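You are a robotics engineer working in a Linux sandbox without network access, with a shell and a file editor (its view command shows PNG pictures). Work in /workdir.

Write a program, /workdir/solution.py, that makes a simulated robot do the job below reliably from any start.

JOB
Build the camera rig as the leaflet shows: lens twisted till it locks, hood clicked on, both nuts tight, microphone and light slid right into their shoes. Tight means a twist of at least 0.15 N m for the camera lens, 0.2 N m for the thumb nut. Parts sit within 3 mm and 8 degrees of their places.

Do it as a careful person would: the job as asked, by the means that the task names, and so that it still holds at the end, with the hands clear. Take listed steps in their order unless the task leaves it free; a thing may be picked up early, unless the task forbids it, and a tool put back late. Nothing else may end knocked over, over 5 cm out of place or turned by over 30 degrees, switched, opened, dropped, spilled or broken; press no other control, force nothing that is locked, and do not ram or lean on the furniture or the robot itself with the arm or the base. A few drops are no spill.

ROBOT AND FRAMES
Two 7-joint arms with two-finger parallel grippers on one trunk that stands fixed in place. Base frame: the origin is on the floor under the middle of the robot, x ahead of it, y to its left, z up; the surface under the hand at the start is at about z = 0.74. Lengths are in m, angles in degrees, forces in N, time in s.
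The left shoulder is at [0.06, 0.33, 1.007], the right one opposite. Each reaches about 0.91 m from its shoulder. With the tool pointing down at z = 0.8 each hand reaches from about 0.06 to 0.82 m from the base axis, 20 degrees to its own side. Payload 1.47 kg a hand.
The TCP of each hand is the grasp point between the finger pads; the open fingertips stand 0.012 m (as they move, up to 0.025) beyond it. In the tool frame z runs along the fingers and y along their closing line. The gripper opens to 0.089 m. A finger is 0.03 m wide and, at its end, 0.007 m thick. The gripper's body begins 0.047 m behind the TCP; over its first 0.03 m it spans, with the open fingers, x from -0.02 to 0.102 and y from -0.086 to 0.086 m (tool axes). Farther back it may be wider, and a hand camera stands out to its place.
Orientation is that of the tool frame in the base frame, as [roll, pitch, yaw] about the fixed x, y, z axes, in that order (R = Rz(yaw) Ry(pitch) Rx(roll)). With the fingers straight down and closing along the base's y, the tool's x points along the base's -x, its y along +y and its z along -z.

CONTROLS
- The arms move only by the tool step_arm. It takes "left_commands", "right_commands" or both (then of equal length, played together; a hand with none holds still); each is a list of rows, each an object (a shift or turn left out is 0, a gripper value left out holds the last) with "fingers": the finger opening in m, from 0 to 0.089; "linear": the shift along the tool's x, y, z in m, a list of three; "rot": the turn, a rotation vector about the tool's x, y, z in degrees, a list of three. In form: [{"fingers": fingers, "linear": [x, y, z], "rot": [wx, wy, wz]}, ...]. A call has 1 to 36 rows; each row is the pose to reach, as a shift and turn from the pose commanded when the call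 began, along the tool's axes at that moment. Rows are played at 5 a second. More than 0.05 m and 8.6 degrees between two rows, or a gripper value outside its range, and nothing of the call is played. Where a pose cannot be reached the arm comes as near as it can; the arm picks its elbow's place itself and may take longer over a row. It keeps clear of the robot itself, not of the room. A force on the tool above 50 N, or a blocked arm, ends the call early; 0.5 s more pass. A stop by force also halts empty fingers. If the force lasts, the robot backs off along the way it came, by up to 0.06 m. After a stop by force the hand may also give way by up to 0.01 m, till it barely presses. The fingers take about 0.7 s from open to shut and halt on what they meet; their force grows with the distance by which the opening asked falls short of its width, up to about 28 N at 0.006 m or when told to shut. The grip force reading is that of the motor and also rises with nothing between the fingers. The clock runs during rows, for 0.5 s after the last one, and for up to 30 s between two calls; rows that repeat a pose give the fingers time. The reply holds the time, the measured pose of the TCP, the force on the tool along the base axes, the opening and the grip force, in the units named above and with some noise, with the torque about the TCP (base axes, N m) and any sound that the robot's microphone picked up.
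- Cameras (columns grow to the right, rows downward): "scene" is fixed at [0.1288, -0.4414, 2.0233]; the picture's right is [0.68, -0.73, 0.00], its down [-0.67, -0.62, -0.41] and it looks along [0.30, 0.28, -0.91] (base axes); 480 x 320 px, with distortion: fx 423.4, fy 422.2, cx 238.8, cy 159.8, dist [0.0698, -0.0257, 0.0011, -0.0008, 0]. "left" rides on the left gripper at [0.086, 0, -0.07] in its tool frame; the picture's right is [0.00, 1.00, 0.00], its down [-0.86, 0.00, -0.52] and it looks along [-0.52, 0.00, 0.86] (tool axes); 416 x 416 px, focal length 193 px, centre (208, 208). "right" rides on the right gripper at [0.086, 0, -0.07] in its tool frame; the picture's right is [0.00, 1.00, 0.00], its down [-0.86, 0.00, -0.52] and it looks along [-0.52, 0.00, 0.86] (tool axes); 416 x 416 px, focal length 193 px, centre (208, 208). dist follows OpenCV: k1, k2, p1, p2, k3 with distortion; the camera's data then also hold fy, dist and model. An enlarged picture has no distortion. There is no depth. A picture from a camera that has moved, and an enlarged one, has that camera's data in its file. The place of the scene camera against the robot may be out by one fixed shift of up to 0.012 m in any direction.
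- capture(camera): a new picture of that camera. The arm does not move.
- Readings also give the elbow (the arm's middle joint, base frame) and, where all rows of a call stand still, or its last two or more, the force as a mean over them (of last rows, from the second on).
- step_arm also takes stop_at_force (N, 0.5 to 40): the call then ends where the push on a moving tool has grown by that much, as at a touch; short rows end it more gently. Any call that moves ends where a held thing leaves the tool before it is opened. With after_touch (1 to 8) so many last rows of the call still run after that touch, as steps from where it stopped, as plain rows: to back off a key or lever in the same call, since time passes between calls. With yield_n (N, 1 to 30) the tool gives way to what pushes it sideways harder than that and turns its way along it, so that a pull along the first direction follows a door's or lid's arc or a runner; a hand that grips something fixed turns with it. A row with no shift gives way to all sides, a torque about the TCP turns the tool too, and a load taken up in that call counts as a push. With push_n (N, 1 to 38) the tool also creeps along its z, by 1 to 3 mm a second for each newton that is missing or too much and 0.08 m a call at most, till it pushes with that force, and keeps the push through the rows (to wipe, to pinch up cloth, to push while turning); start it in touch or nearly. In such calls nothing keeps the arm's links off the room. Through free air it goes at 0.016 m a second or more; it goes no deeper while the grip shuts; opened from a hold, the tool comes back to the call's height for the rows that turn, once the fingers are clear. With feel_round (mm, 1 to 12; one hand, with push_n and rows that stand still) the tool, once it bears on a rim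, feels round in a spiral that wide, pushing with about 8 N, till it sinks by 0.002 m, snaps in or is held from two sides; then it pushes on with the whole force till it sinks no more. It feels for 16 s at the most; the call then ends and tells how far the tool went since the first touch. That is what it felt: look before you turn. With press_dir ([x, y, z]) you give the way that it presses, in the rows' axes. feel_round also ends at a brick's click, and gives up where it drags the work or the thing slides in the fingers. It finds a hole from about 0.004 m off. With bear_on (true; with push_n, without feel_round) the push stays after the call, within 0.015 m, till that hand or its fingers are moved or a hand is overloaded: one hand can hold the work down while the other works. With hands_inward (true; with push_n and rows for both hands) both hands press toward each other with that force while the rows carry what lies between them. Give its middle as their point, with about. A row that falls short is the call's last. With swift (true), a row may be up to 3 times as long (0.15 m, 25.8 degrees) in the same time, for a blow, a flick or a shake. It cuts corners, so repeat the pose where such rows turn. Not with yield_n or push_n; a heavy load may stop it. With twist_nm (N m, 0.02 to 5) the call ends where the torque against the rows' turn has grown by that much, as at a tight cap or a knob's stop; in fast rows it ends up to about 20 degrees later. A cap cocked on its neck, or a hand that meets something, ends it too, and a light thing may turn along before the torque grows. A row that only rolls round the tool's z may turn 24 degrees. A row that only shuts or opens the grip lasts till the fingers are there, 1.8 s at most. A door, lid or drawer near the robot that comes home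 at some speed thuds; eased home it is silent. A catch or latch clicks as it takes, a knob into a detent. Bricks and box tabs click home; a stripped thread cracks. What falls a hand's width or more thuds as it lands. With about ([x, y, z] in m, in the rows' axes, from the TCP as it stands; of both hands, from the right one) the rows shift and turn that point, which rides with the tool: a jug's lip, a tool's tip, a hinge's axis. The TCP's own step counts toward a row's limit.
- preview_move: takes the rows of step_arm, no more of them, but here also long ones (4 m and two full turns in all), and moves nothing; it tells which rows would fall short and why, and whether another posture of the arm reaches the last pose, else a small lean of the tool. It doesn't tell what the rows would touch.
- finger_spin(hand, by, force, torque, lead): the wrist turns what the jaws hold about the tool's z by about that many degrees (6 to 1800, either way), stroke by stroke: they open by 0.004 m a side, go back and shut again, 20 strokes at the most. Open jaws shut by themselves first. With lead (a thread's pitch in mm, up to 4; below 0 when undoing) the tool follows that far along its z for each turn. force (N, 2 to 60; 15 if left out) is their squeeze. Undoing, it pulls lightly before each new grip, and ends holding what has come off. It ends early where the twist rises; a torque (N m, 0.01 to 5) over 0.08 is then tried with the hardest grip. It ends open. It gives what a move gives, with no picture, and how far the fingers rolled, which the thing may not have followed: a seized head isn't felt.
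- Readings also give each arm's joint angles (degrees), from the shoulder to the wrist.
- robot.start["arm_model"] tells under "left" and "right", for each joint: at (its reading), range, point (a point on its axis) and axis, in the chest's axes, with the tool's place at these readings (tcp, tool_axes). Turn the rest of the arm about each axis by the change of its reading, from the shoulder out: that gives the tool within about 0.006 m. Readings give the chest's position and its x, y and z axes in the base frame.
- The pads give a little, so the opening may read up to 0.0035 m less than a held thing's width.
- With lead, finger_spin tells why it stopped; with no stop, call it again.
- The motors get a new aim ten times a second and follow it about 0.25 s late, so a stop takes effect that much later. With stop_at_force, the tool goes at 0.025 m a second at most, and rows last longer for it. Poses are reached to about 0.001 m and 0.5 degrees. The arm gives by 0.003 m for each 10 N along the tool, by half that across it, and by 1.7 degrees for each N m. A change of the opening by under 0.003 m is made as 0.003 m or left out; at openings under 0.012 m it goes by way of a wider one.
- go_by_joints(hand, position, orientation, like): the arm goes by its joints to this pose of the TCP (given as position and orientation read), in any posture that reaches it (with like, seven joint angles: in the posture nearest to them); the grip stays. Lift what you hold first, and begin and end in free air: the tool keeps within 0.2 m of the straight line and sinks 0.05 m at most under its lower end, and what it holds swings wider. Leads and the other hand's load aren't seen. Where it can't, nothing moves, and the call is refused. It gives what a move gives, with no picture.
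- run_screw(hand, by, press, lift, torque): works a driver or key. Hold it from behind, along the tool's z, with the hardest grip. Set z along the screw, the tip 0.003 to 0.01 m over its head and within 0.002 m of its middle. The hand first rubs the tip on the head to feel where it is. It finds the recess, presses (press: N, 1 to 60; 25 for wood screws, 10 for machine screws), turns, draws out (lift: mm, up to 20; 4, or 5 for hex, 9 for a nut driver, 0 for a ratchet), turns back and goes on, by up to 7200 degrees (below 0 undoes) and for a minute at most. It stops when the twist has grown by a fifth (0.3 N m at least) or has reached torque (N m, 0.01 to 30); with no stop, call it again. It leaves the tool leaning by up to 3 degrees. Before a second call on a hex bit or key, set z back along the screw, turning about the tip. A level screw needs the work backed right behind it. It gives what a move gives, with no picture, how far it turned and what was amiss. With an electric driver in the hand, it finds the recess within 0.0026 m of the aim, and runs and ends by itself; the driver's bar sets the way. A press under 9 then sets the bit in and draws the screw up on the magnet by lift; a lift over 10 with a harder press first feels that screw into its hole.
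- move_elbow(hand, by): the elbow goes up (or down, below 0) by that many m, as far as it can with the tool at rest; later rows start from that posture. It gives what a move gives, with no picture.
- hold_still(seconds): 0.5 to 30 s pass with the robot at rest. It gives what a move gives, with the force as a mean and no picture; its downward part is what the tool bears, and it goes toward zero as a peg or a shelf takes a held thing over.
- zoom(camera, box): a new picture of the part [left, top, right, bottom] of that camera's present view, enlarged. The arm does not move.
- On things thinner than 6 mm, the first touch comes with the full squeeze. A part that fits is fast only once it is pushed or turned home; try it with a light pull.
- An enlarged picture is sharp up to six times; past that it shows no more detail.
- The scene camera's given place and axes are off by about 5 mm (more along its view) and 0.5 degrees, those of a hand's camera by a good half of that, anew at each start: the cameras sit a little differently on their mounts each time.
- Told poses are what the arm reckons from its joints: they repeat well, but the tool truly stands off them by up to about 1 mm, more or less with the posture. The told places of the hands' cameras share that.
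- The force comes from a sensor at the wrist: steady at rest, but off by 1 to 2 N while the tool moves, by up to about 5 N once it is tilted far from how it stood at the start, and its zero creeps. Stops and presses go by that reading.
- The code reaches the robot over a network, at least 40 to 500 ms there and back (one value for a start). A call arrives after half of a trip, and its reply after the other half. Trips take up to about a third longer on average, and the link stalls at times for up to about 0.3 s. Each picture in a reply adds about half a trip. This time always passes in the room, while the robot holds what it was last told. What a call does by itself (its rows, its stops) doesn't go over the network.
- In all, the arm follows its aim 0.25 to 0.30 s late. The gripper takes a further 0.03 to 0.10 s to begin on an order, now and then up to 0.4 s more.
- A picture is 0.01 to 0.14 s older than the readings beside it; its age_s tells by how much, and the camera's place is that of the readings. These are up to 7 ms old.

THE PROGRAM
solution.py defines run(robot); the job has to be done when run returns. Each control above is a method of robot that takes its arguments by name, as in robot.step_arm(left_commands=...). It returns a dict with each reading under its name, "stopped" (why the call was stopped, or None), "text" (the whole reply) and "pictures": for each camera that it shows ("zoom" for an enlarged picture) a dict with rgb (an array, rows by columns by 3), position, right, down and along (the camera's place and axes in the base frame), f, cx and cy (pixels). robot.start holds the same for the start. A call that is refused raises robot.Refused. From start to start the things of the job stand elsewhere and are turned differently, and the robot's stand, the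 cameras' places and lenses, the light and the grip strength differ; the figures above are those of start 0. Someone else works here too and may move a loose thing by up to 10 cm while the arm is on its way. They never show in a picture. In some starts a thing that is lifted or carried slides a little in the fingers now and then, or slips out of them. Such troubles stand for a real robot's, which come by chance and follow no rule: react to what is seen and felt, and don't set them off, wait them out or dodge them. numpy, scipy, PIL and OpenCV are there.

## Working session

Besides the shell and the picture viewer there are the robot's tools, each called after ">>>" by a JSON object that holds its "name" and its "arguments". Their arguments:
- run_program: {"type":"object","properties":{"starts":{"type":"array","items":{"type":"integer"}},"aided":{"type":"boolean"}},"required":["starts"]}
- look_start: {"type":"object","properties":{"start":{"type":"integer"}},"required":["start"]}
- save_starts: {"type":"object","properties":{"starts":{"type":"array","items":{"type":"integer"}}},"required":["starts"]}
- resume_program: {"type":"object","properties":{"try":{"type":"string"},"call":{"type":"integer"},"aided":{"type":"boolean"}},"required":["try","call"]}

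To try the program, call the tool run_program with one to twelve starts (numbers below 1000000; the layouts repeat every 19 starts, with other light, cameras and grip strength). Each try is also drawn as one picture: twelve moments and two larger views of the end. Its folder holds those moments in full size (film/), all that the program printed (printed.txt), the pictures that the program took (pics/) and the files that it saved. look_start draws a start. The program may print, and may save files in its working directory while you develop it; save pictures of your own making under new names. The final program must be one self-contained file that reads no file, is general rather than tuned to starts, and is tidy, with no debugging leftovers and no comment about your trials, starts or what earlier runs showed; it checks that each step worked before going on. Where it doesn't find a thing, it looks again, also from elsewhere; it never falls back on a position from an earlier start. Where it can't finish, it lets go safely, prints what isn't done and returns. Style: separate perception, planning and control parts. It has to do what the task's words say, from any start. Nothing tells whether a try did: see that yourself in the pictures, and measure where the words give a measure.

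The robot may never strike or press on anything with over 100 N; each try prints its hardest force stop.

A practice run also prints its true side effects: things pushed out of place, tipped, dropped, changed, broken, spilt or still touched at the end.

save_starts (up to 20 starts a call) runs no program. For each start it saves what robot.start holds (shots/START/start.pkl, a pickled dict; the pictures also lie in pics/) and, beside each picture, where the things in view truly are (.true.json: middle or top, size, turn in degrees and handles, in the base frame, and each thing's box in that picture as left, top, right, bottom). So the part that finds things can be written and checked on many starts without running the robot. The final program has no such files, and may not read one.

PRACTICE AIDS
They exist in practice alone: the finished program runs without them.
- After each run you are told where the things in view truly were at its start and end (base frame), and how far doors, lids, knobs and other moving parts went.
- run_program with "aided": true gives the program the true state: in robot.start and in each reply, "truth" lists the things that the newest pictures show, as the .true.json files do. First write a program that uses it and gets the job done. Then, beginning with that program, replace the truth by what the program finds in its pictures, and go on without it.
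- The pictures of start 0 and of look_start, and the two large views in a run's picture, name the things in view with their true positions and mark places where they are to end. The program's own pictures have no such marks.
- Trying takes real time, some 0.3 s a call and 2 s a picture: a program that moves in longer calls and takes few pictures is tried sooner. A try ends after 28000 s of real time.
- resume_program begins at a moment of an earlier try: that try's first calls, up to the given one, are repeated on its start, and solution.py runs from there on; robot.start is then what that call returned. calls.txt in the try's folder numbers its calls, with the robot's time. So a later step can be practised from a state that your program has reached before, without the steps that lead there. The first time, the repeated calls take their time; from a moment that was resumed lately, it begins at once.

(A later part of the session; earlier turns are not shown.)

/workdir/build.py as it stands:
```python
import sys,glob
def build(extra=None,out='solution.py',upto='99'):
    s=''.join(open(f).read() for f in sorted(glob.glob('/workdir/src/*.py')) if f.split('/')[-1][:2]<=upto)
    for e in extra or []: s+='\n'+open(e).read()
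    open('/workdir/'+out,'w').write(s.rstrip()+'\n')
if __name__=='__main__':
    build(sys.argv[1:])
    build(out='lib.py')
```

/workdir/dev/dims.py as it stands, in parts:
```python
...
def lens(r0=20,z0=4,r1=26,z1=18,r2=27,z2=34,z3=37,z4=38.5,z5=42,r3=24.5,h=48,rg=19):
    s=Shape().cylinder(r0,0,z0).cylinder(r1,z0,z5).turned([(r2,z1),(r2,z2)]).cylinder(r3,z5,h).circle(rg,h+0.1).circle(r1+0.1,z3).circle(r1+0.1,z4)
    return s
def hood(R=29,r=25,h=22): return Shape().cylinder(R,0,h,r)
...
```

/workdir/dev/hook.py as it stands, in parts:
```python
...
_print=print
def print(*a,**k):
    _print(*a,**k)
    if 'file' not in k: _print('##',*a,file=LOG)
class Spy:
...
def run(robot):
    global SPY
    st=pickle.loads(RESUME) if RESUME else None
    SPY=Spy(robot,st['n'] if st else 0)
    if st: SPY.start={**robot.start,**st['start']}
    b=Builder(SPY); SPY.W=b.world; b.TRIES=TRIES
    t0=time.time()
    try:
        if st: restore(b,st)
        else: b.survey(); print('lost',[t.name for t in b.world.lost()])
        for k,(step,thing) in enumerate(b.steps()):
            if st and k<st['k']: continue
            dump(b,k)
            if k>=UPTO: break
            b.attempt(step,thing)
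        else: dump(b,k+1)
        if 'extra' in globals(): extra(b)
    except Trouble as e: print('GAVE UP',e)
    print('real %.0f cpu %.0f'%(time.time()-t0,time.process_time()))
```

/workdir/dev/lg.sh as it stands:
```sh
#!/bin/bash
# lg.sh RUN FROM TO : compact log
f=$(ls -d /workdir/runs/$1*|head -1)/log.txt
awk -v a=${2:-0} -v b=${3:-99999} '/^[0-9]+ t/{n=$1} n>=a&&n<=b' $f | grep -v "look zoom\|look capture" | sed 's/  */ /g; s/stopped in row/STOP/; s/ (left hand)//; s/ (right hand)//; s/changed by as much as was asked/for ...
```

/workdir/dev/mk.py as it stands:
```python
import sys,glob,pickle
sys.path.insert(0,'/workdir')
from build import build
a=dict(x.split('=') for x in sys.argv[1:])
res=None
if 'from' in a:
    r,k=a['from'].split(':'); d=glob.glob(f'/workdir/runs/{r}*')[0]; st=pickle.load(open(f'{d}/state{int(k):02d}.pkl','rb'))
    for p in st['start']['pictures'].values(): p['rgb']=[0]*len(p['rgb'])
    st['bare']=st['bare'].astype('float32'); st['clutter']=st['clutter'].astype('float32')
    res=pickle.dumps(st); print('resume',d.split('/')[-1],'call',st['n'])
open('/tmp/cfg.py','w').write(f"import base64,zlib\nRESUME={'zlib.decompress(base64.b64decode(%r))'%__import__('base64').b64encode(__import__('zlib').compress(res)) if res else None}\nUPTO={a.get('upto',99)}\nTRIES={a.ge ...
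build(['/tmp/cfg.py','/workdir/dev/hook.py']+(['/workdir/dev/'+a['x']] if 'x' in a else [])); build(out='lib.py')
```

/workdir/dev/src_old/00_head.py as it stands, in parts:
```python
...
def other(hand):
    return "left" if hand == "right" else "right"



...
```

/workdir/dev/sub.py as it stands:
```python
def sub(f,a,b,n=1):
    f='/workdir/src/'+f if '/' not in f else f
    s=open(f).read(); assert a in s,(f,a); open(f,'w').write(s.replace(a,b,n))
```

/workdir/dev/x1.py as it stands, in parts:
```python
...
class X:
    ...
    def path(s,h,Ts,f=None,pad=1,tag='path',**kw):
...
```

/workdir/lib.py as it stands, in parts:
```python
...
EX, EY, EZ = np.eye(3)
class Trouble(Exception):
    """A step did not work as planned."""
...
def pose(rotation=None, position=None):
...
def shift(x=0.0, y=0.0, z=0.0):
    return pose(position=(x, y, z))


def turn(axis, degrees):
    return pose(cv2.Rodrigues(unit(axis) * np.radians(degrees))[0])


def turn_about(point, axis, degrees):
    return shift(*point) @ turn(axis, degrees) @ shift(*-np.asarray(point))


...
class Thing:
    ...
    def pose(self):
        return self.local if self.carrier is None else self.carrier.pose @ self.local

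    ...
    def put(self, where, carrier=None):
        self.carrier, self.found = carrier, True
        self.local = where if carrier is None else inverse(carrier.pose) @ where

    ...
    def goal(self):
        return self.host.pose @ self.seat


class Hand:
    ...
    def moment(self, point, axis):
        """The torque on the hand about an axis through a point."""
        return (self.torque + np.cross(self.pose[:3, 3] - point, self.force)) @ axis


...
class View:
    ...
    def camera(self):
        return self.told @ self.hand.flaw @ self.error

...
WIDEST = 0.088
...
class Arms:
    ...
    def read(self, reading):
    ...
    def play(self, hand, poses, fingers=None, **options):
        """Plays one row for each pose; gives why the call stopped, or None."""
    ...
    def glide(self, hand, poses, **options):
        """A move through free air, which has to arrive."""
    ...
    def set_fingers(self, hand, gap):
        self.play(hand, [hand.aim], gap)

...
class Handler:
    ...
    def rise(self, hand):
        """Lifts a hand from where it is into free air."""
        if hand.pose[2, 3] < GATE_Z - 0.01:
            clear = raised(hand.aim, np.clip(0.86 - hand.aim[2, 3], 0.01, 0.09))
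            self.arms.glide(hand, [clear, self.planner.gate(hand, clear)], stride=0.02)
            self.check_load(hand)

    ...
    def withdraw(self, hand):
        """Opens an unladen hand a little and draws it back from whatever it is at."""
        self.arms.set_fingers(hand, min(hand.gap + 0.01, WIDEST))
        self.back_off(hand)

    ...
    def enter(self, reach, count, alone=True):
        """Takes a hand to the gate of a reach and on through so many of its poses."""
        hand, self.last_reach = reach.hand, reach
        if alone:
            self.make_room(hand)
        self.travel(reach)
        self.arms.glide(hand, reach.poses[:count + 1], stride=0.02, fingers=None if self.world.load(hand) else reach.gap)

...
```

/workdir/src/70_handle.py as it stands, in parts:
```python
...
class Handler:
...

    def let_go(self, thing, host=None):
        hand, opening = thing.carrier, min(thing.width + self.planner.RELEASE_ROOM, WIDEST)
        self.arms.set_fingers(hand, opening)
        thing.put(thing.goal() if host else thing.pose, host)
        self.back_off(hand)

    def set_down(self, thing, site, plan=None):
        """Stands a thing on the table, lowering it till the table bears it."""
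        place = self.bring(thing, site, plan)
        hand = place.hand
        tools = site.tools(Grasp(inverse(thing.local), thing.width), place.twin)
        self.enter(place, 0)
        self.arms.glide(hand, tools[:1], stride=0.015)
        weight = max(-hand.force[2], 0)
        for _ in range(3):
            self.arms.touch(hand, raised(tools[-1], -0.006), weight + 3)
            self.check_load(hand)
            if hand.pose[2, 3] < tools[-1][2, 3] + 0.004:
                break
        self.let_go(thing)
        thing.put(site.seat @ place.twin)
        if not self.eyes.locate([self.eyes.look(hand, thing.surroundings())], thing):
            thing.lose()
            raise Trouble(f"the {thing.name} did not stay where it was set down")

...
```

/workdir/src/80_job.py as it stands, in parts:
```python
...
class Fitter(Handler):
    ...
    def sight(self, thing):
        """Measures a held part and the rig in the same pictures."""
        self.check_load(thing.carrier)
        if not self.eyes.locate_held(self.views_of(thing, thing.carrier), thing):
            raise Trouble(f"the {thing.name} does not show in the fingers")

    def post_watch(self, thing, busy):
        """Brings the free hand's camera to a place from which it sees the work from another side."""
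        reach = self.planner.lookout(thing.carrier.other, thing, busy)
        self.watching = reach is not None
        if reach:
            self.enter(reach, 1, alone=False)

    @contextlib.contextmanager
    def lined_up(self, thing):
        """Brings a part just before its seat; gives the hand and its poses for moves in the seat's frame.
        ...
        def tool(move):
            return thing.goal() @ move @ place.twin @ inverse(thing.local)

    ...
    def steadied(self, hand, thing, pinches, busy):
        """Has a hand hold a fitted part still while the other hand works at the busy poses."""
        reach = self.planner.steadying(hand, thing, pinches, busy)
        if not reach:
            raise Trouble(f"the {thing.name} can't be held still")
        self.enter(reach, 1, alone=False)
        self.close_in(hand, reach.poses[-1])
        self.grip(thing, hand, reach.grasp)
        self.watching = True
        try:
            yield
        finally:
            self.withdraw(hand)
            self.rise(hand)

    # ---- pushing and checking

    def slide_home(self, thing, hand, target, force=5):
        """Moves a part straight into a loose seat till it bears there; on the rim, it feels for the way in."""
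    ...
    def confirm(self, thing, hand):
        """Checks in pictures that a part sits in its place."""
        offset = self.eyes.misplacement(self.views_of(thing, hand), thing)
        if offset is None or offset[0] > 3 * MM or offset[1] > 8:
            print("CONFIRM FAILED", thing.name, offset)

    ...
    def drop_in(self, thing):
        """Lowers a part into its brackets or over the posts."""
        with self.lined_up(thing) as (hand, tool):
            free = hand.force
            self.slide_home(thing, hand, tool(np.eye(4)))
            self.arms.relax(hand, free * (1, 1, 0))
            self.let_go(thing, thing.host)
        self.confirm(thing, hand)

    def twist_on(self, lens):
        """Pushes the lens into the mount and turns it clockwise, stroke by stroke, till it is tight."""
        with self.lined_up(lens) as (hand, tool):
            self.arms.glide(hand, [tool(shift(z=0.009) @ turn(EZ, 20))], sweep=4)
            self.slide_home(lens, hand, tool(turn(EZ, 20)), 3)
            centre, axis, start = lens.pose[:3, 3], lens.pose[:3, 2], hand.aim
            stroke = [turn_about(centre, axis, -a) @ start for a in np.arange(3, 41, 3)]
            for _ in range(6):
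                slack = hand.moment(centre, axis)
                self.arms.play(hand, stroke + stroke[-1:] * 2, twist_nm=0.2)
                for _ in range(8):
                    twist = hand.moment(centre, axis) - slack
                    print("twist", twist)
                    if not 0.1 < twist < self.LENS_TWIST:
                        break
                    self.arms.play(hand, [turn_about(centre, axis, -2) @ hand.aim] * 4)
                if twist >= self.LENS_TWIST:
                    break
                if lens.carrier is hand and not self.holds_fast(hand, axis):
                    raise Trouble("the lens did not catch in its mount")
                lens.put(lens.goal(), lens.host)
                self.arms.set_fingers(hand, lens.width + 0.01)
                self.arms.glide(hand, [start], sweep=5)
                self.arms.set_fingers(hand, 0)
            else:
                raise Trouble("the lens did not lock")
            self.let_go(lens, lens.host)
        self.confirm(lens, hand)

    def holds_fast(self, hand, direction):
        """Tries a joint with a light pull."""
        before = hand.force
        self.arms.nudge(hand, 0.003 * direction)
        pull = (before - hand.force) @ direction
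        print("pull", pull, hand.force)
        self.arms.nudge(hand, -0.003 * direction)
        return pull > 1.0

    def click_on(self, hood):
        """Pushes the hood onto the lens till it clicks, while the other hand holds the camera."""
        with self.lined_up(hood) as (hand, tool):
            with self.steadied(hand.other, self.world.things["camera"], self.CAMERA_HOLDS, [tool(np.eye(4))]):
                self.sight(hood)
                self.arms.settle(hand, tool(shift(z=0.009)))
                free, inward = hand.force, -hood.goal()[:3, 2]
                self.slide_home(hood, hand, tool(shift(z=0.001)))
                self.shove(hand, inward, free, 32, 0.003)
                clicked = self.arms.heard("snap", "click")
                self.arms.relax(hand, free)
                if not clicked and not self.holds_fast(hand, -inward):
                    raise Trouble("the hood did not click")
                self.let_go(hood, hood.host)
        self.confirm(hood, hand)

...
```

```bash
cd /workdir; cat dev/sub.py; python3 - <<'E'
import sys; sys.path.insert(0,'dev')
from sub import sub
sub('src/80_job.py','''        self.watching = reach is not None
        if reach:
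            self.enter(reach, 1, alone=False)
''','''        if reach:
            self.enter(reach, 1, alone=False)
        self.watching = reach is not None
''')
sub('src/80_job.py','''        finally:
            self.withdraw(hand)
            self.rise(hand)
''','''        finally:
            self.watching = False
            self.withdraw(hand)
            self.rise(hand)
''')
E
python3 dev/mk.py; dev/lg.sh 033 | tail -60
```

```text
def sub(f,a,b,n=1):
    f='/workdir/src/'+f if '/' not in f else f
    s=open(f).read(); assert a in s,(f,a); open(f,'w').write(s.replace(a,b,n))
410 t1096 enter>travel>swing go_by_joints l [ 470.5 -68.3 1012.6] F[-0.1 -0.3 -0.1] g34.0 
411 t1097 post_watch>enter>glide l [ 470.6 -68.2 1012.5] F[-0.08 -0.32 -0.11] g88.1 
 locate_rig base moved 0.6 mm 0.2 deg [0.76] err[ 0.4 0. -0. ]
 locate_held light moved 1.3 mm 0.4 deg [0.76] err[ 0.6 -0.1 -0.5]
414 t1104 cpu4.7 slide_in>lined_up>glide r [ 538.5 -186.7 901.1] F[-0.5 0.1 -0.4] g69.9 
415 t1106 slide_in>lined_up>touch {'saf': 4} r [ 538.1 -187.4 875.7] F[-0.4 0.3 -0.5] g69.9 
 locate_rig base moved 0.2 mm 0.1 deg [0.77] err[ 0.3 -0.1 -0.1]
 locate_held light moved 0.1 mm 0.1 deg [0.81] err[ 0.4 -0. -0.9]
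418 t1112 cpu4.5 slide_in>lined_up>settle r [ 538.2 -187.4 875.9] F[-0.3 0.3 -0.5] g69.9 
419 t1113 slide_in>settle r [ 539.1 -187.2 874.7] F[-0.4 -0.3 -0.5] g69.9 
420 t1114 slide_in>settle r [ 538.8 -187.1 875.5] F[-0.7 0.1 -0.5] g69.9 
421 t1115 slide_in>settle r [ 538.1 -187.9 875.1] F[-0.2 -0.4 -0.5] g69.9 
422 t1117 slide_in>touch {'saf': 2} r [ 538.9 -187.6 870.6] F[-0.7 0.2 0.4] g69.9 STOP 5: force 
423 t1119 slide_in>nudge r [ 538.9 -187.5 870.6] F[-0.58 0.11 0.32] g69.9 
424 t1122 slide_in>touch {'saf': 5} r [ 561.6 -191.4 870.5] F[-1.4 -0.5 -0.3] g69.9 STOP 15: force 
425 t1124 slide_in>shove>nudge r [ 561.7 -191.3 870.5] F[-3.84 -0.76 1.18] g69.9 
426 t1126 slide_in>shove>nudge r [ 561.8 -191.4 870.5] F[-5.06 -0.18 1.62] g69.9 
427 t1128 slide_in>relax>nudge r [ 561.2 -191.3 871.4] F[-0.89 -0.05 -0.95] g69.9 
428 t1129 slide_in>let_go>set_fingers r [ 561.3 -191.3 871.4] F[-0.36 0.01 -0.46] g79.1 
429 t1130 let_go>back_off>glide r [ 562.3 -191.2 931.2] F[-0.2 0.3 -0.1] g79.1 
 locate_rig base moved 0.3 mm 0.2 deg [0.78] err[ 0.1 -0.1 -0.3]
 misplacement light moved 0.2 mm 0.1 deg [np.float64(0.75), np.float64(0.6), np.float64(0.3)] err[-0.3 -0.4 -1.2]
STATE 13 call 431
 plan filter [('right', 'tilt 1', 'tcp', array([ 0. , 0. , 70.97]), 'gap 21'), ('right', 'tilt 0', 'tcp', array([ 0. , 0. , 70.97]), 'gap 12')] False
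432 t1140 cpu5.6 park>travel>swing go_by_joints l [ 330.2 420.2 1100.2] F[-0.3 0.3 0.2] g88.1 
433 t1141 travel>rise>glide r [ 561.9 -191. 1000.4] F[-0.4 -0.2 -0.2] g79.1 
434 t1145 enter>travel>swing go_by_joints r [ 606.3 -395.2 1000.4] F[-1.1 0.1 -0.2] g79.1 
435 t1148 pick>enter>glide r [ 606.1 -394. 899.6] F[-0.5 -0.5 0.3] g20.7 
 locate filter moved 1.4 mm 1.5 deg [0.77] err[-0.8 0.4 -0.5]
437 t1150 bring>pick>glide r [ 606.4 -395.2 855. ] F[-0.3 0.3 -0.1] g20.7 
 locate filter moved 0.5 mm 0.6 deg [0.95] err[-0.7 0.7 -0.4]
439 t1153 pick>close_in>touch {'saf': 6} r [ 605.8 -396.2 814.5] F[-0.8 -0.2 0. ] g20.7 
440 t1154 pick>grip>set_fingers r [ 605.9 -396.2 814.9] F[-0.92 -0.41 0.17] g3.2 
441 t1156 bring>pick>glide r [ 605.6 -395.6 844.9] F[-0.6 0.1 -0.1] g3.2 
442 t1159 pick>rise>glide r [ 605.7 -395.7 1000.6] F[-0.7 -0.1 -0.1] g3.2 
 locate_held filter moved 0.6 mm 0.1 deg [0.98] err[-0.5 1.2 -0.1]
444 t1164 enter>travel>swing go_by_joints r [ 552.8 -190.1 1000.5] F[-0.4 0.1 -0.2] g3.2 
445 t1166 lined_up>enter>glide r [ 552.8 -190.2 1000.5] F[-0.44 0.14 -0.19] g3.2 
446 t1167 slot_in>lined_up>glide r [ 552.9 -190. 992.9] F[-0.7 -0.1 -0.1] g3.2 
447 t1170 enter>travel>swing go_by_joints l [ 433.4 -121. 1070.7] F[-0.6 -0.3 0.2] g88.1 
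448 t1171 post_watch>enter>glide l [ 433.8 -120.2 1071.2] F[-0.63 -0.18 0.21] g88.1 
 locate_rig base moved 0.5 mm 0.4 deg [0.81] err[-0.1 0.3 -0.2]
 locate_held filter moved 1.2 mm 0.1 deg [0.92] err[ 0.4 -0.3 -0.9]
451 t1176 cpu3.9 slot_in>lined_up>glide r [ 552.9 -190.3 993.8] F[-0.3 0.1 0.1] g3.2 
452 t1178 slot_in>lined_up>touch {'saf': 4} r [ 553.5 -190.8 970.7] F[-0.6 -0.1 -0.2] g3.2 
 locate_rig base moved 0.1 mm 0.1 deg [0.81] err[ 0. 0.4 -0.1]
 locate_held filter moved 0.3 mm 0.2 deg [0.93] err[-0.1 -0.7 -1.3]
455 t1183 cpu3.2 slot_in>lined_up>settle r [ 553.5 -190.8 970.9] F[-0.5 -0.1 -0.2] g3.2 
456 t1184 slot_in>lined_up>settle r [ 553.5 -190.8 970.8] F[-0.5 0. -0.4] g3.2 
457 t1186 slot_in>lined_up>settle r [ 551.9 -190.6 971.2] F[-0.5 0. -0.3] g3.2 
458 t1188 slot_in>touch {'saf': 4} r [ 553.1 -191.1 961.9] F[-0.4 -0.1 0. ] g3.2 
459 t1190 slot_in>touch {'saf': 1.5} r [ 557.5 -191.4 961.6] F[-1.1 0. 0. ] g3.2 
## face [ 0.22 1.73 37.61] [-1.1 0. 0. ]
460 t1193 slot_in>slide_home>touch {'saf': 4} r [ 557.4 -191.7 924.1] F[-1.3 0.4 0.6] g3.7 STOP 12: force 
461 t1194 slot_in>let_go>set_fingers r [ 557.4 -191.7 924.1] F[-0.86 0.31 0.31] g12.0 
462 t1196 let_go>back_off>glide r [ 557.6 -191.4 984.2] F[-0.6 -0.1 -0.2] g12.0 
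 locate_rig base moved 0.9 mm 0.3 deg [0.81] err[-0.1 -0.2 0.3]
 misplacement filter moved 0.1 mm 0.1 deg [np.float64(0.84), np.float64(0.6), np.float64(0.3)] err[-0.1 -0.6 -0.8]
STATE 14 call 464
## real 129 cpu 30
```

>>> {"name": "run_program", "arguments": {"starts": [1,2,3,4], "aided": true}}

```text
start 1: the program crashed; ended at 326 s after 168 calls; force stops 0; side effects: rig lens is still touched; picture: runs/034_start1/film.png
truly, at the start (base frame, m): rig base middle [0.617, -0.11, 0.793], turned -90.0 degrees; video camera middle [0.448, 0.002, 0.765], turned -175.0 degrees; battery pack middle [0.505, -0.094, 0.765], turned -20.0 degrees; top bar middle [0.745, -0.051, 0.762], turned -96.0 degrees; wooden grip middle [0.422, 0.177, 0.777], turned -57.0 degrees; wooden grip middle [0.596, 0.111, 0.777], turned 0.0 degrees; shotgun microphone middle [0.409, 0.097, 0.758], turned -40.0 degrees; video light middle [0.56, -0.292, 0.77], turned 88.0 degrees; amber filter middle [0.627, -0.337, 0.774], turned -105.0 degrees; camera lens middle [0.422, -0.134, 0.764], turned -87.0 degrees; lens hood middle [0.417, -0.376, 0.751], turned 104.0 degrees; thumb nut middle [0.56, 0.064, 0.747], turned 11.0 degrees; thumb nut middle [0.527, 0.132, 0.747], turned -3.0 degrees; large sail middle [0.455, -0.459, 0.784], turned -90.0 degrees
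truly, at the end (base frame, m): rig base middle [0.618, -0.11, 0.793], turned -90.0 degrees; video camera middle [0.597, -0.113, 0.791], turned -90.0 degrees; battery pack middle [0.65, -0.11, 0.778], turned -90.0 degrees; top bar middle [0.745, -0.051, 0.762], turned -96.0 degrees; wooden grip middle [0.422, 0.177, 0.777], turned -57.0 degrees; wooden grip middle [0.596, 0.111, 0.777], turned 0.0 degrees; shotgun microphone middle [0.409, 0.097, 0.758], turned -40.0 degrees; video light middle [0.56, -0.292, 0.77], turned 88.0 degrees; amber filter middle [0.627, -0.337, 0.774], turned -105.0 degrees; camera lens middle [0.553, -0.113, 0.79], turned -87.0 degrees; lens hood middle [0.417, -0.376, 0.751], turned 104.0 degrees; thumb nut middle [0.56, 0.064, 0.747], turned 11.0 degrees; thumb nut middle [0.527, 0.132, 0.747], turned -3.0 degrees; bar rest middle [0.745, -0.051, 0.747], turned -96.0 degrees; filter block middle [0.626, -0.337, 0.749], turned -105.0 degrees; long mast middle [0.62, -0.465, 0.813], turned -90.0 degrees
lost []
twist -0.053428861807147676
pull 4.0163691989161014 [ 4.19 -0.9  -2.17]
twist 0.0692426244167862
twist 0.09868847020460281
twist 0.17815615811242966
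twist 0.40457803856435226
Traceback (most recent call last):
  File "solution.py", line 2456, in run
    b.attempt(step,thing)
    ~~~~~~~~~^^^^^^^^^^^^
  File "solution.py", line 2293, in attempt
    return step(thing)
  File "solution.py", line 2199, in twist_on
    self.let_go(lens, lens.host)
    ~~~~~~~~~~~^^^^^^^^^^^^^^^^^
  File "solution.py", line 2000, in let_go
    self.arms.set_fingers(hand, opening)
    ~~~~~~~~~~~~~~~~~~~~~^^^^^^^^^^^^^^^
  File "solution.py", line 1769, in set_fingers
    self.play(hand, [hand.aim], gap)
                     ^^^^^^^^
AttributeError: 'Thing' object has no attribute 'aim'

start 2: the program crashed; ended at 321 s after 179 calls; force stops 0; side effects: rig lens is still touched; picture: runs/034_start2/film.png
truly, at the start (base frame, m): rig base middle [0.6, -0.029, 0.793], turned 88.0 degrees; video camera middle [0.417, 0.074, 0.765], turned -174.0 degrees; battery pack middle [0.477, -0.161, 0.765], turned 2.0 degrees; top bar middle [0.747, -0.1, 0.762], turned -91.0 degrees; wooden grip middle [0.35, 0.155, 0.777], turned 114.0 degrees; wooden grip middle [0.459, 0.164, 0.777], turned 64.0 degrees; shotgun microphone middle [0.373, 0.242, 0.758], turned 6.0 degrees; video light middle [0.5, -0.214, 0.77], turned 17.0 degrees; amber filter middle [0.577, -0.246, 0.774], turned -98.0 degrees; camera lens middle [0.398, -0.024, 0.764], turned 0.0 degrees; lens hood middle [0.377, -0.228, 0.751], turned 44.0 degrees; thumb nut middle [0.543, 0.177, 0.747], turned -97.0 degrees; thumb nut middle [0.6, 0.153, 0.747], turned -100.0 degrees; large sail middle [0.455, -0.358, 0.784], turned -90.0 degrees; large sail middle [0.455, -0.413, 0.784], turned -90.0 degrees; filter block middle [0.576, -0.246, 0.749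], turned -98.0 degrees
truly, at the end (base frame, m): rig base middle [0.603, -0.028, 0.793], turned -92.0 degrees; video camera middle [0.582, -0.029, 0.789], turned -92.0 degrees; battery pack middle [0.636, -0.029, 0.778], turned -92.0 degrees; top bar middle [0.747, -0.1, 0.762], turned -91.0 degrees; wooden grip middle [0.35, 0.155, 0.777], turned 114.0 degrees; wooden grip middle [0.459, 0.164, 0.777], turned 64.0 degrees; shotgun microphone middle [0.373, 0.242, 0.758], turned 6.0 degrees; video light middle [0.5, -0.214, 0.77], turned 17.0 degrees; amber filter middle [0.577, -0.246, 0.774], turned -98.0 degrees; camera lens middle [0.538, -0.028, 0.787], turned -92.0 degrees; lens hood middle [0.377, -0.228, 0.751], turned 44.0 degrees; thumb nut middle [0.543, 0.177, 0.747], turned -97.0 degrees; thumb nut middle [0.6, 0.153, 0.747], turned -100.0 degrees; filter block middle [0.576, -0.246, 0.749], turned -98.0 degrees; long mast middle [0.62, -0.365, 0.813], turned -90.0 degrees; bar rest middle [0.747, -0.1, 0.747], turned -91.0 degrees
lost ['right grip']
twist -0.011519777847169767
pull 4.176116727019753 [ 3.61 -0.4  -1.55]
twist 0.22796473172448734
twist 0.4081156461769877
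Traceback (most recent call last):
  File "solution.py", line 2456, in run
    b.attempt(step,thing)
    ~~~~~~~~~^^^^^^^^^^^^
  File "solution.py", line 2293, in attempt
    return step(thing)
  File "solution.py", line 2199, in twist_on
    self.let_go(lens, lens.host)
    ~~~~~~~~~~~^^^^^^^^^^^^^^^^^
  File "solution.py", line 2000, in let_go
    self.arms.set_fingers(hand, opening)
    ~~~~~~~~~~~~~~~~~~~~~^^^^^^^^^^^^^^^
  File "solution.py", line 1769, in set_fingers
    self.play(hand, [hand.aim], gap)
                     ^^^^^^^^
AttributeError: 'Thing' object has no attribute 'aim'

start 3: the program crashed; ended at 324 s after 194 calls; force stops 0; side effects: rig lens is still touched; picture: runs/034_start3/film.png
truly, at the start (base frame, m): rig base middle [0.633, -0.102, 0.793], turned -89.0 degrees; video camera middle [0.433, -0.026, 0.765], turned -86.0 degrees; battery pack middle [0.358, -0.105, 0.765], turned 98.0 degrees; top bar middle [0.746, -0.085, 0.762], turned -92.0 degrees; wooden grip middle [0.52, -0.055, 0.777], turned -128.0 degrees; wooden grip middle [0.518, -0.166, 0.777], turned -87.0 degrees; shotgun microphone middle [0.42, 0.099, 0.758], turned -31.0 degrees; video light middle [0.533, -0.321, 0.77], turned -65.0 degrees; amber filter middle [0.667, -0.344, 0.774], turned -114.0 degrees; camera lens middle [0.439, -0.146, 0.764], turned -6.0 degrees; lens hood middle [0.418, -0.27, 0.751], turned 27.0 degrees; thumb nut middle [0.56, 0.088, 0.747], turned -96.0 degrees; thumb nut middle [0.505, 0.146, 0.747], turned 156.0 degrees; large sail middle [0.455, -0.458, 0.784], turned -90.0 degrees; filter block middle [0.666, -0.344, 0.749], turned -114.0 degrees; large sail middle [0.455, -0.513, 0.784], turned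 -90.0 degrees
truly, at the end (base frame, m): rig base middle [0.633, -0.102, 0.793], turned -89.0 degrees; video camera middle [0.612, -0.107, 0.793], turned -89.0 degrees; battery pack middle [0.665, -0.102, 0.778], turned -89.0 degrees; top bar middle [0.746, -0.085, 0.762], turned -92.0 degrees; wooden grip middle [0.429, -0.042, 0.777], turned -68.0 degrees; wooden grip middle [0.496, 0.008, 0.777], turned -87.0 degrees; shotgun microphone middle [0.42, 0.099, 0.758], turned -31.0 degrees; video light middle [0.533, -0.321, 0.77], turned -65.0 degrees; amber filter middle [0.667, -0.344, 0.774], turned -114.0 degrees; camera lens middle [0.568, -0.107, 0.791], turned 90.0 degrees; lens hood middle [0.418, -0.27, 0.751], turned 27.0 degrees; thumb nut middle [0.56, 0.088, 0.747], turned -96.0 degrees; thumb nut middle [0.505, 0.146, 0.747], turned 156.0 degrees; bar rest middle [0.746, -0.085, 0.747], turned -92.0 degrees; filter block middle [0.666, -0.344, 0.749], turned -114.0 degrees; long mast middle [0.62, -0.465, 0.813], turned -90.0 degrees
lost []
twist -0.14343213970804936
pull 4.956627354522882 [ 1.96 -0.03 -5.12]
twist 0.15213540754633176
twist 0.27926032366367126
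twist 0.28888966967693414
twist 0.42830841999730157
Traceback (most recent call last):
  File "solution.py", line 2456, in run
    b.attempt(step,thing)
    ~~~~~~~~~^^^^^^^^^^^^
  File "solution.py", line 2293, in attempt
    return step(thing)
  File "solution.py", line 2199, in twist_on
    self.let_go(lens, lens.host)
    ~~~~~~~~~~~^^^^^^^^^^^^^^^^^
  File "solution.py", line 2000, in let_go
    self.arms.set_fingers(hand, opening)
    ~~~~~~~~~~~~~~~~~~~~~^^^^^^^^^^^^^^^
  File "solution.py", line 1769, in set_fingers
    self.play(hand, [hand.aim], gap)
                     ^^^^^^^^
AttributeError: 'Thing' object has no attribute 'aim'

start 4: the program crashed; ended at 295 s after 156 calls; force stops 0; side effects: rig lens is still touched; picture: runs/034_start4/film.png
truly, at the start (base frame, m): rig base middle [0.619, -0.126, 0.793], turned -87.0 degrees; video camera middle [0.429, -0.019, 0.765], turned -95.0 degrees; battery pack middle [0.749, -0.334, 0.765], turned -171.0 degrees; top bar middle [0.746, -0.141, 0.762], turned -86.0 degrees; wooden grip middle [0.735, 0.022, 0.777], turned 18.0 degrees; wooden grip middle [0.61, 0.093, 0.777], turned 129.0 degrees; shotgun microphone middle [0.394, 0.1, 0.758], turned 55.0 degrees; video light middle [0.503, -0.356, 0.77], turned 155.0 degrees; amber filter middle [0.616, -0.333, 0.774], turned -88.0 degrees; camera lens middle [0.478, -0.134, 0.764], turned -102.0 degrees; lens hood middle [0.407, -0.236, 0.751], turned -88.0 degrees; thumb nut middle [0.508, 0.059, 0.747], turned -25.0 degrees; thumb nut middle [0.525, 0.109, 0.747], turned -175.0 degrees; large sail middle [0.455, -0.458, 0.784], turned -90.0 degrees; filter block middle [0.615, -0.333, 0.749], turned -88.0 degrees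; large sail middle [0.455, -0.513, 0.784], turned -90.0 degrees
truly, at the end (base frame, m): rig base middle [0.619, -0.126, 0.793], turned -87.0 degrees; video camera middle [0.599, -0.128, 0.788], turned -87.0 degrees; battery pack middle [0.652, -0.125, 0.778], turned -87.0 degrees; top bar middle [0.746, -0.141, 0.762], turned -86.0 degrees; wooden grip middle [0.735, 0.022, 0.777], turned 18.0 degrees; wooden grip middle [0.61, 0.093, 0.777], turned 129.0 degrees; shotgun microphone middle [0.394, 0.1, 0.758], turned 55.0 degrees; video light middle [0.503, -0.356, 0.77], turned 155.0 degrees; amber filter middle [0.616, -0.333, 0.774], turned -88.0 degrees; camera lens middle [0.555, -0.13, 0.787], turned -88.0 degrees; lens hood middle [0.407, -0.236, 0.751], turned -88.0 degrees; thumb nut middle [0.508, 0.059, 0.747], turned -25.0 degrees; thumb nut middle [0.525, 0.109, 0.747], turned -175.0 degrees; bar rest middle [0.746, -0.141, 0.747], turned -86.0 degrees; filter block middle [0.615, -0.333, 0.749], turned -88.0 degrees; long mast middle [0.62, -0.465, 0.813], turned -90.0 degrees
lost []
twist 0.002681459838587988
pull 3.496921580626992 [ 3.5  -1.25 -3.77]
twist 0.11476025688854682
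twist 0.39507776561033436
Traceback (most recent call last):
  File "solution.py", line 2456, in run
    b.attempt(step,thing)
    ~~~~~~~~~^^^^^^^^^^^^
  File "solution.py", line 2293, in attempt
    return step(thing)
  File "solution.py", line 2199, in twist_on
    self.let_go(lens, lens.host)
    ~~~~~~~~~~~^^^^^^^^^^^^^^^^^
  File "solution.py", line 2000, in let_go
    self.arms.set_fingers(hand, opening)
    ~~~~~~~~~~~~~~~~~~~~~^^^^^^^^^^^^^^^
  File "solution.py", line 1769, in set_fingers
    self.play(hand, [hand.aim], gap)
                     ^^^^^^^^
AttributeError: 'Thing' object has no attribute 'aim'
```

```bash
cd /workdir; for s in 1 3; do f=runs/034_start$s/log.txt; n=$(grep "STATE 4" $f | awk '{print $4}'); dev/lg.sh 034_start$s $n 999 | tail -42; echo; done; grep -h "STALE\|##\|REFUSED" runs/034*/log.txt
```

```text
132 t259 pick>grip>set_fingers l [ 430.3 -130.5 774.5] F[ 0.1 -0.22 -0.46] g53.7 
133 t261 bring>pick>glide l [ 430. -130.6 805.2] F[-0.2 -0.4 -1.9] g53.7 
134 t265 pick>rise>glide l [ 429.7 -131. 1000.4] F[ 0. -0.4 -1.9] g53.7 
 locate_held lens moved 0.6 mm 0.0 deg [0.98] err[1.8 0.3 0.4]
136 t268 enter>travel>swing go_by_joints l [ 515.2 -109.1 999.8] F[-0.1 -0.2 -1.8] g53.7 
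137 t269 lined_up>enter>glide l [ 515.3 -109.2 999.8] F[ 0.2 -0.17 -2.06] g53.7 
138 t273 twist_on>lined_up>glide l [ 515.6 -109.7 793.9] F[ 0.2 -0.3 -1.8] g53.7 
139 t276 enter>travel>swing go_by_joints r [ 585.6 -178.6 1000. ] F[ 0.3 -0.7 -0.2] g87.7 
140 t278 post_watch>enter>glide r [ 585.7 -178.9 967.2] F[ 0.1 -0.7 -0.3] g87.7 
 locate_rig base moved 1.6 mm 0.2 deg [0.81] err[-0.8 -0.4 1.9]
 locate_held lens moved 0.5 mm 0.8 deg [0.78] err[ 0.2 -0. 1.2]
143 t282 cpu2.2 twist_on>lined_up>glide l [ 514.5 -110.3 795. ] F[ 0. -0.4 -1.8] g53.7 
144 t284 twist_on>lined_up>touch {'saf': 4} l [ 533.7 -110.1 795.1] F[ 0.4 -0.3 -2.2] g53.7 
 locate_rig base moved 0.8 mm 0.0 deg [0.81] err[-0. -0.5 2. ]
 locate_held lens moved 0.6 mm 0.7 deg [0.8] err[ 0.2 -0.6 0.6]
147 t288 cpu2.0 twist_on>lined_up>settle l [ 534. -109.7 794.6] F[ 0.1 -0.3 -2.1] g53.7 
148 t289 twist_on>lined_up>settle l [ 533.7 -111. 795.3] F[ 0.3 -0.3 -1.8] g53.7 
149 t291 twist_on>lined_up>settle l [ 534.1 -110.6 794.9] F[ 0.1 -0.5 -2. ] g53.7 
150 t293 twist_on>glide l [ 534.1 -107.6 794.2] F[ 0.1 -0.6 -2. ] g53.7 
151 t295 twist_on>slide_home>touch {'saf': 3} l [ 542.3 -107.6 794.3] F[-0.4 -0.4 -1.3] g53.7 STOP 4: force 
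152 t298 twist_on {'twist_nm': 0.2} l [ 541.6 -112.7 794.1] F[ 0.18 1.13 -0.47] g53.7 
## twist -0.053428861807147676
153 t300 twist_on>holds_fast>nudge l [ 541.3 -112.8 794. ] F[ 4.19 -0.9 -2.17] g53.7 
## pull 4.0163691989161014 [ 4.19 -0.9 -2.17]
154 t302 twist_on>holds_fast>nudge l [ 541.5 -112.8 794.2] F[ 1.35 -0.49 -2.72] g53.7 
155 t304 twist_on>set_fingers l [ 541.6 -112.9 794.4] F[ 0.23 -0.11 -0.9 ] g63.9 
156 t306 twist_on>glide l [ 541.3 -107.2 794.1] F[ 0. -0.2 -0.7] g63.9 
157 t308 twist_on>set_fingers l [ 541.2 -107.3 793.9] F[ 0.02 -0.36 -0.68] g54.1 
158 t312 twist_on {'twist_nm': 0.2} l [ 541.9 -111.7 794.1] F[ 0.7 -0.1 -0.5] g54.1 STOP 12: the torque grew by the amount asked 
## twist 0.0692426244167862
159 t313 twist_on>set_fingers l [ 541.8 -111.9 794. ] F[ 0.26 -0.19 -0.62] g63.9 
160 t315 twist_on>glide l [ 542. -107.2 794.3] F[ 0.1 -0.3 -0.8] g63.9 
161 t317 twist_on>set_fingers l [ 542. -107.4 794.6] F[ 0.21 0.5 -0.58] g53.0 
162 t318 twist_on {'twist_nm': 0.2} l [ 542.2 -109. 797. ] F[-0.5 1.4 -0.3] g53.0 STOP 3: the torque grew by the amount asked 
## twist 0.09868847020460281
163 t320 twist_on>set_fingers l [ 542.1 -109.3 797.2] F[ 0.05 0.23 -0.76] g63.6 
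164 t321 twist_on>glide l [ 542. -108.2 794.6] F[ 0. -0.6 -0.6] g63.6 
165 t323 twist_on>set_fingers l [ 542.2 -107.6 794.6] F[-1.1 1.53 0.17] g53.0 
166 t324 twist_on {'twist_nm': 0.2} l [ 542.2 -109.5 797.4] F[ 0. 0.8 -1.6] g53.0 STOP 3: the torque grew by the amount asked 
## twist 0.17815615811242966
167 t326 twist_on l [ 542. -110.2 798.8] F[-0.16 -0.38 0.94] g53.0 
## twist 0.40457803856435226

 plan lens [('left', 'tilt 60', 'tcp', array([ 8.58, 0. , 31.95]), 'gap 72'), ('left', 'tilt 35', 'tcp', array([ 8.58, 0. , 31.95]), 'gap 63')] False
160 t263 cpu1.6 travel>rise>glide l [ 495.6 9.4 1000. ] F[-0.4 -0.1 -0.2] g40.3 
161 t265 enter>travel>swing go_by_joints l [ 356. -145.3 1000.2] F[-2.1 0.2 -0.4] g40.3 
162 t269 pick>enter>glide l [ 355.6 -145.7 813.9] F[-2.2 0.3 0.1] g71.8 
 locate lens moved 1.5 mm 0.1 deg [0.85] err[ 0.7 0.1 -0.3]
164 t271 bring>pick>glide l [ 397.1 -145.3 791.7] F[-2.2 0.3 -0.4] g71.8 
 locate lens moved 0.1 mm 0.0 deg [0.9] err[ 0.7 0.2 -0.2]
166 t274 pick>close_in>touch {'saf': 6} l [ 430.9 -145.3 772.1] F[-2.1 0.4 -0.2] g71.8 
167 t275 pick>grip>set_fingers l [ 430.7 -145.7 772.2] F[-2.29 0.53 -0.12] g53.6 
168 t277 bring>pick>glide l [ 430.9 -145.6 802.6] F[-2.3 0.2 -1.4] g53.6 
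169 t280 pick>rise>glide l [ 431.5 -145.7 1000.3] F[-2.3 0.4 -1.6] g53.6 
 locate_held lens moved 2.4 mm 0.5 deg [0.94] err[ 0.8 1. -0.1]
171 t286 enter>travel>swing go_by_joints l [ 532.5 -103.7 1000.5] F[-1.5 0.1 -1.9] g53.6 
172 t287 lined_up>enter>glide l [ 532.5 -103.7 1000.3] F[-1.56 0.08 -1.79] g53.6 
173 t290 twist_on>lined_up>glide l [ 532.2 -105.2 797.2] F[-1.6 0.1 -1.8] g53.6 
174 t293 enter>travel>swing go_by_joints r [ 599.2 -172.6 999.3] F[ 0.5 -0.5 0.2] g53.6 
175 t294 post_watch>enter>glide r [ 599.1 -173.1 967.1] F[ 0.2 -0.5 0.1] g87.7 
 locate_rig base moved 0.4 mm 0.1 deg [0.85] err[-0.4 -0.3 0.7]
 locate_held lens moved 0.5 mm 0.7 deg [0.75] err[ 0.6 -0.3 -0.6]
178 t297 cpu1.5 twist_on>lined_up>glide l [ 532.9 -104.5 797.3] F[-1.6 0. -1.9] g53.6 
179 t299 twist_on>lined_up>touch {'saf': 4} l [ 551.7 -104. 797. ] F[-1.6 -0.3 -1.8] g53.6 
 locate_rig base moved 0.5 mm 0.1 deg [0.85] err[ 0.1 -0.3 1. ]
 locate_held lens moved 0.2 mm 0.2 deg [0.78] err[ 0.4 -0.2 -0.4]
182 t301 cpu1.4 twist_on>lined_up>settle l [ 551.7 -103.9 797.1] F[-1.6 -0.2 -1.8] g53.6 
183 t303 twist_on>glide l [ 552.3 -100. 796.6] F[-1.3 0.5 -1.4] g53.6 
184 t305 twist_on>slide_home>touch {'saf': 3} l [ 560.9 -100.2 795.5] F[-2.1 0.4 -2.7] g53.6 STOP 4: force 
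185 t308 twist_on {'twist_nm': 0.2} l [ 561.3 -107.2 795.6] F[-3.02 2. -3.44] g53.6 
## twist -0.14343213970804936
186 t310 twist_on>holds_fast>nudge l [ 560.2 -107.2 795.7] F[ 1.96 -0.03 -5.12] g53.6 
## pull 4.956627354522882 [ 1.96 -0.03 -5.12]
187 t312 twist_on>holds_fast>nudge l [ 560.3 -107.2 795.8] F[-4.07 3.4 -2.66] g53.6 
188 t313 twist_on>set_fingers l [ 560.3 -107.4 795.9] F[-2.1 0.16 -1.21] g63.6 
189 t315 twist_on>glide l [ 561.1 -100. 797.2] F[-1.2 0.5 -0.2] g63.6 
190 t317 twist_on>set_fingers l [ 561. -100.2 797.3] F[-1.32 0.47 -0.06] g54.0 
191 t320 twist_on {'twist_nm': 0.2} l [ 561.4 -107.6 798.5] F[-1.3 1.1 0.4] g54.0 STOP 13: the torque grew by the amount asked 
## twist 0.15213540754633176
192 t321 twist_on l [ 560.8 -108.5 799.6] F[-2.33 0.92 1.89] g54.0 
## twist 0.27926032366367126
193 t323 twist_on l [ 561.3 -109.9 801.5] F[-3.32 1.14 3.58] g54.0 
## twist 0.28888966967693414
194 t324 twist_on l [ 561. -110.8 802.6] F[-2.49 0.71 5.09] g54.0 
## twist 0.42830841999730157

## lost []
   REFUSED go_by_joints it found no way there; nothing moved
## twist -0.053428861807147676
## pull 4.0163691989161014 [ 4.19 -0.9  -2.17]
## twist 0.0692426244167862
## twist 0.09868847020460281
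## twist 0.17815615811242966
## twist 0.40457803856435226
## lost ['right grip']
       STALE base in hand [-3.92  0.22  4.26] tilt 7
## twist -0.011519777847169767
## pull 4.176116727019753 [ 3.61 -0.4  -1.55]
## twist 0.22796473172448734
## twist 0.4081156461769877
## lost []
## twist -0.14343213970804936
## pull 4.956627354522882 [ 1.96 -0.03 -5.12]
## twist 0.15213540754633176
## twist 0.27926032366367126
## twist 0.28888966967693414
## twist 0.42830841999730157
## lost []
       STALE battery in hand [-1.05 -1.12  4.19] tilt 0
## twist 0.002681459838587988
## pull 3.496921580626992 [ 3.5  -1.25 -3.77]
## twist 0.11476025688854682
## twist 0.39507776561033436
```

View /workdir/runs/034_start3/film.png

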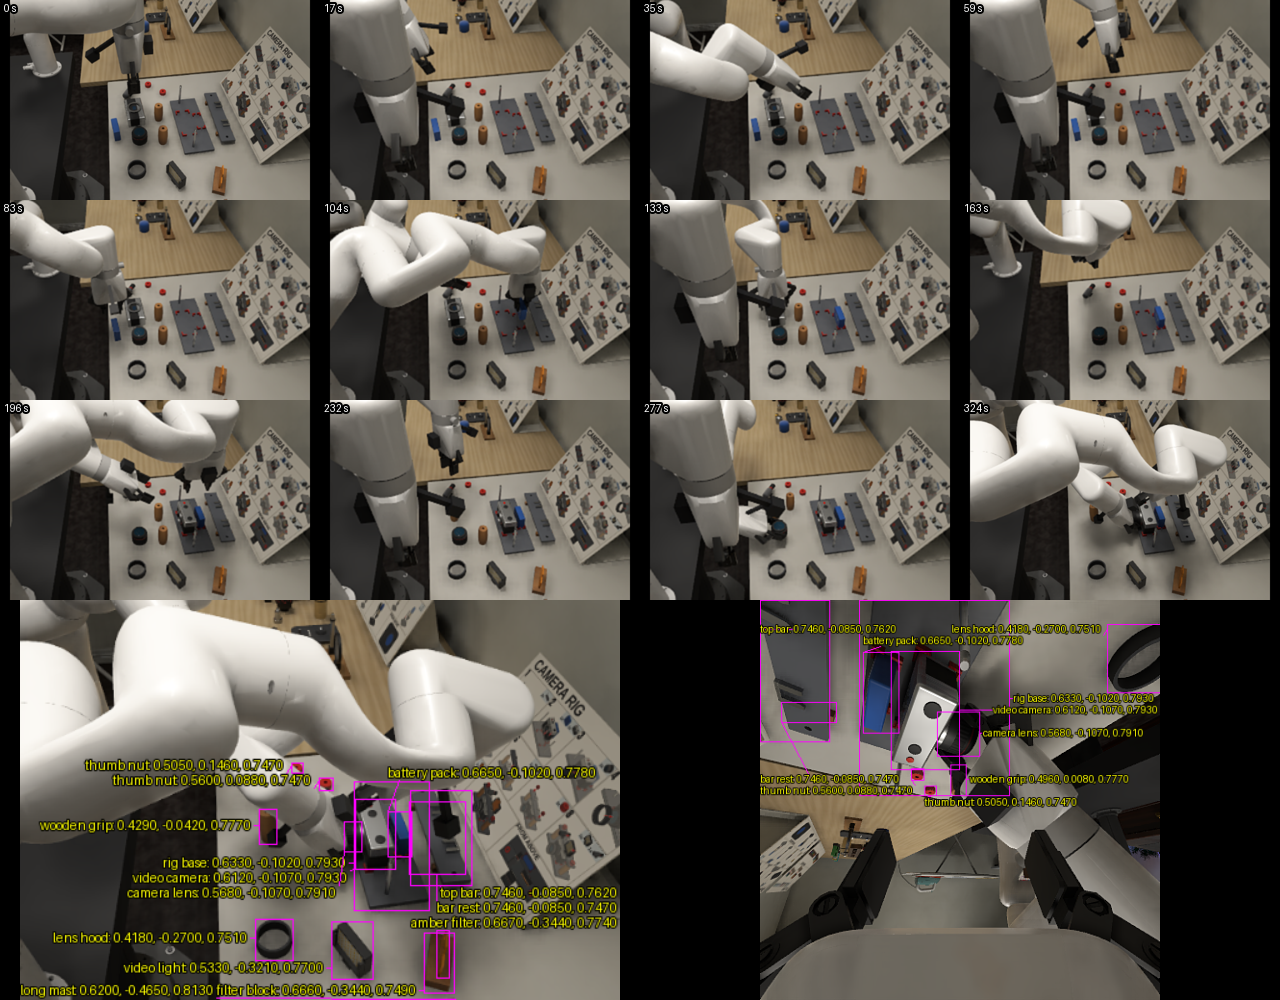

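```bash
cd /workdir; python3 - <<'E'
import sys,re; sys.path.insert(0,'dev')
from sub import sub
s=open('src/80_job.py').read()
a=s.index('    def twist_on(self, lens):'); b=s.index('    def holds_fast(')
s=s[:a]+'''    def twist_on(self, lens):
        """Pushes the lens into the mount and turns it clockwise till it is tight; the other hand holds the camera."""
        with self.lined_up(lens) as (hand, tool):
            busy = [tool(turn(EZ, degrees)) for degrees in (20, 0, -20)]
            with self.steadied(hand.other, lens.host, self.CAMERA_HOLDS, busy):
                self.sight(lens)
                self.arms.glide(hand, [tool(shift(z=0.009) @ turn(EZ, 20))], sweep=4)
                self.slide_home(lens, hand, busy[0], 3)
                centre, axis, start = lens.pose[:3, 3], lens.pose[:3, 2], hand.aim
                for _ in range(6):
                    if self.twist(hand, centre, axis):
                        break
                    if lens.carrier is hand and not self.holds_fast(hand, axis):
                        raise Trouble("the lens did not catch in its mount")
                    lens.put(lens.goal(), lens.host)
                    self.arms.set_fingers(hand, lens.width + 0.01)
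                    self.arms.glide(hand, [start], sweep=5)
                    self.arms.set_fingers(hand, 0)
                else:
                    raise Trouble("the lens did not lock")
                self.let_go(lens, hand, lens.host)
        self.confirm(lens, hand)

    def twist(self, hand, centre, axis):
        """One clockwise stroke about an axis, slowed where the torque rises; tells whether it came tight."""
        slack = hand.moment(centre, axis)
        stroke = [turn_about(centre, axis, -degrees) @ hand.aim for degrees in range(3, 41, 3)]
        stopped = self.arms.play(hand, stroke + stroke[-1:] * 2, twist_nm=0.2)
        for _ in range(6 if stopped else 0):
            self.arms.play(hand, [turn_about(centre, axis, -1.5) @ hand.aim] * 4)
            print("twist", hand.moment(centre, axis) - slack, hand.force, hand.other.force)
            if hand.moment(centre, axis) - slack > self.LENS_TWIST:
                return True
        return False

'''+s[b:]
s=s.replace('self.let_go(thing, thing.host)','self.let_go(thing, hand, thing.host)').replace('self.let_go(hood, hood.host)','self.let_go(hood, hand, hood.host)')
open('src/80_job.py','w').write(s)
sub('70_handle.py','''    def let_go(self, thing, host=None):
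        hand, opening = thing.carrier, min(thing.width + self.planner.RELEASE_ROOM, WIDEST)
        self.arms.set_fingers(hand, opening)
''','''    def let_go(self, thing, hand, host=None):
        self.arms.set_fingers(hand, min(thing.width + self.planner.RELEASE_ROOM, WIDEST))
''')
sub('70_handle.py','self.let_go(thing)','self.let_go(thing, hand)')
sub('/workdir/dev/hook.py',"    except Trouble as e: print('GAVE UP',e)","    except Trouble as e: print('GAVE UP',e)\n    except Exception: print('CRASH',traceback.format_exc()[-600:])")
sub('/workdir/dev/hook.py',"""def print(*a,**k):
    _print(*a,**k)
""","""def print(*a,**k):
    if not (a and a[0] in('twist','pull','face')): _print(*a,**k)
""")
E
python3 dev/mk.py; grep -n "find\|lost" runs/034_start2/log.txt | head -30
```

```text
29:       find base 0.67 (array([597.65, -28.94, 740.53]), 88, np.float64(1.0))
51:       find bar 0.74 (array([747.2 , -99.45, 752.71]), -91, np.float64(1.0))
52:       find camera 0.53 (array([417.26,  75.18, 739.86]), -174, np.float64(1.0))
53:       find light 0.59 (array([ 500.42, -213.66,  738.71]), 17, np.float64(1.0))
54:       find microphone 0.65 (array([373.71, 241.4 , 739.79]), 7, np.float64(1.0))
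55:       find battery 0.67 (array([ 477.05, -160.68,  739.21]), 2, np.float64(1.0))
56:       find filter 0.49 (array([ 574.81, -246.39,  743.96]), 81, np.float64(1.0))
57:       find left grip 0.80 (array([459.31, 164.44, 739.8 ]), 0, np.float64(1.0))
58:       find right grip 0.20 (array([ 620.42, -452.93,  740.04]), 0, np.float64(1.0))
59:       find lens 0.51 (array([397.5 , -23.08, 738.94]), 0, np.float64(1.0))
60:       find hood 0.54 (array([ 378.25, -228.24,  740.14]), 0, np.float64(1.0))
61:       find left nut 0.85 (array([543.88, 177.52, 739.82]), 0, np.float64(1.0))
62:       find right nut 0.85 (array([599.71, 154.23, 739.4 ]), 0, np.float64(1.0))
63:## lost ['right grip']
```

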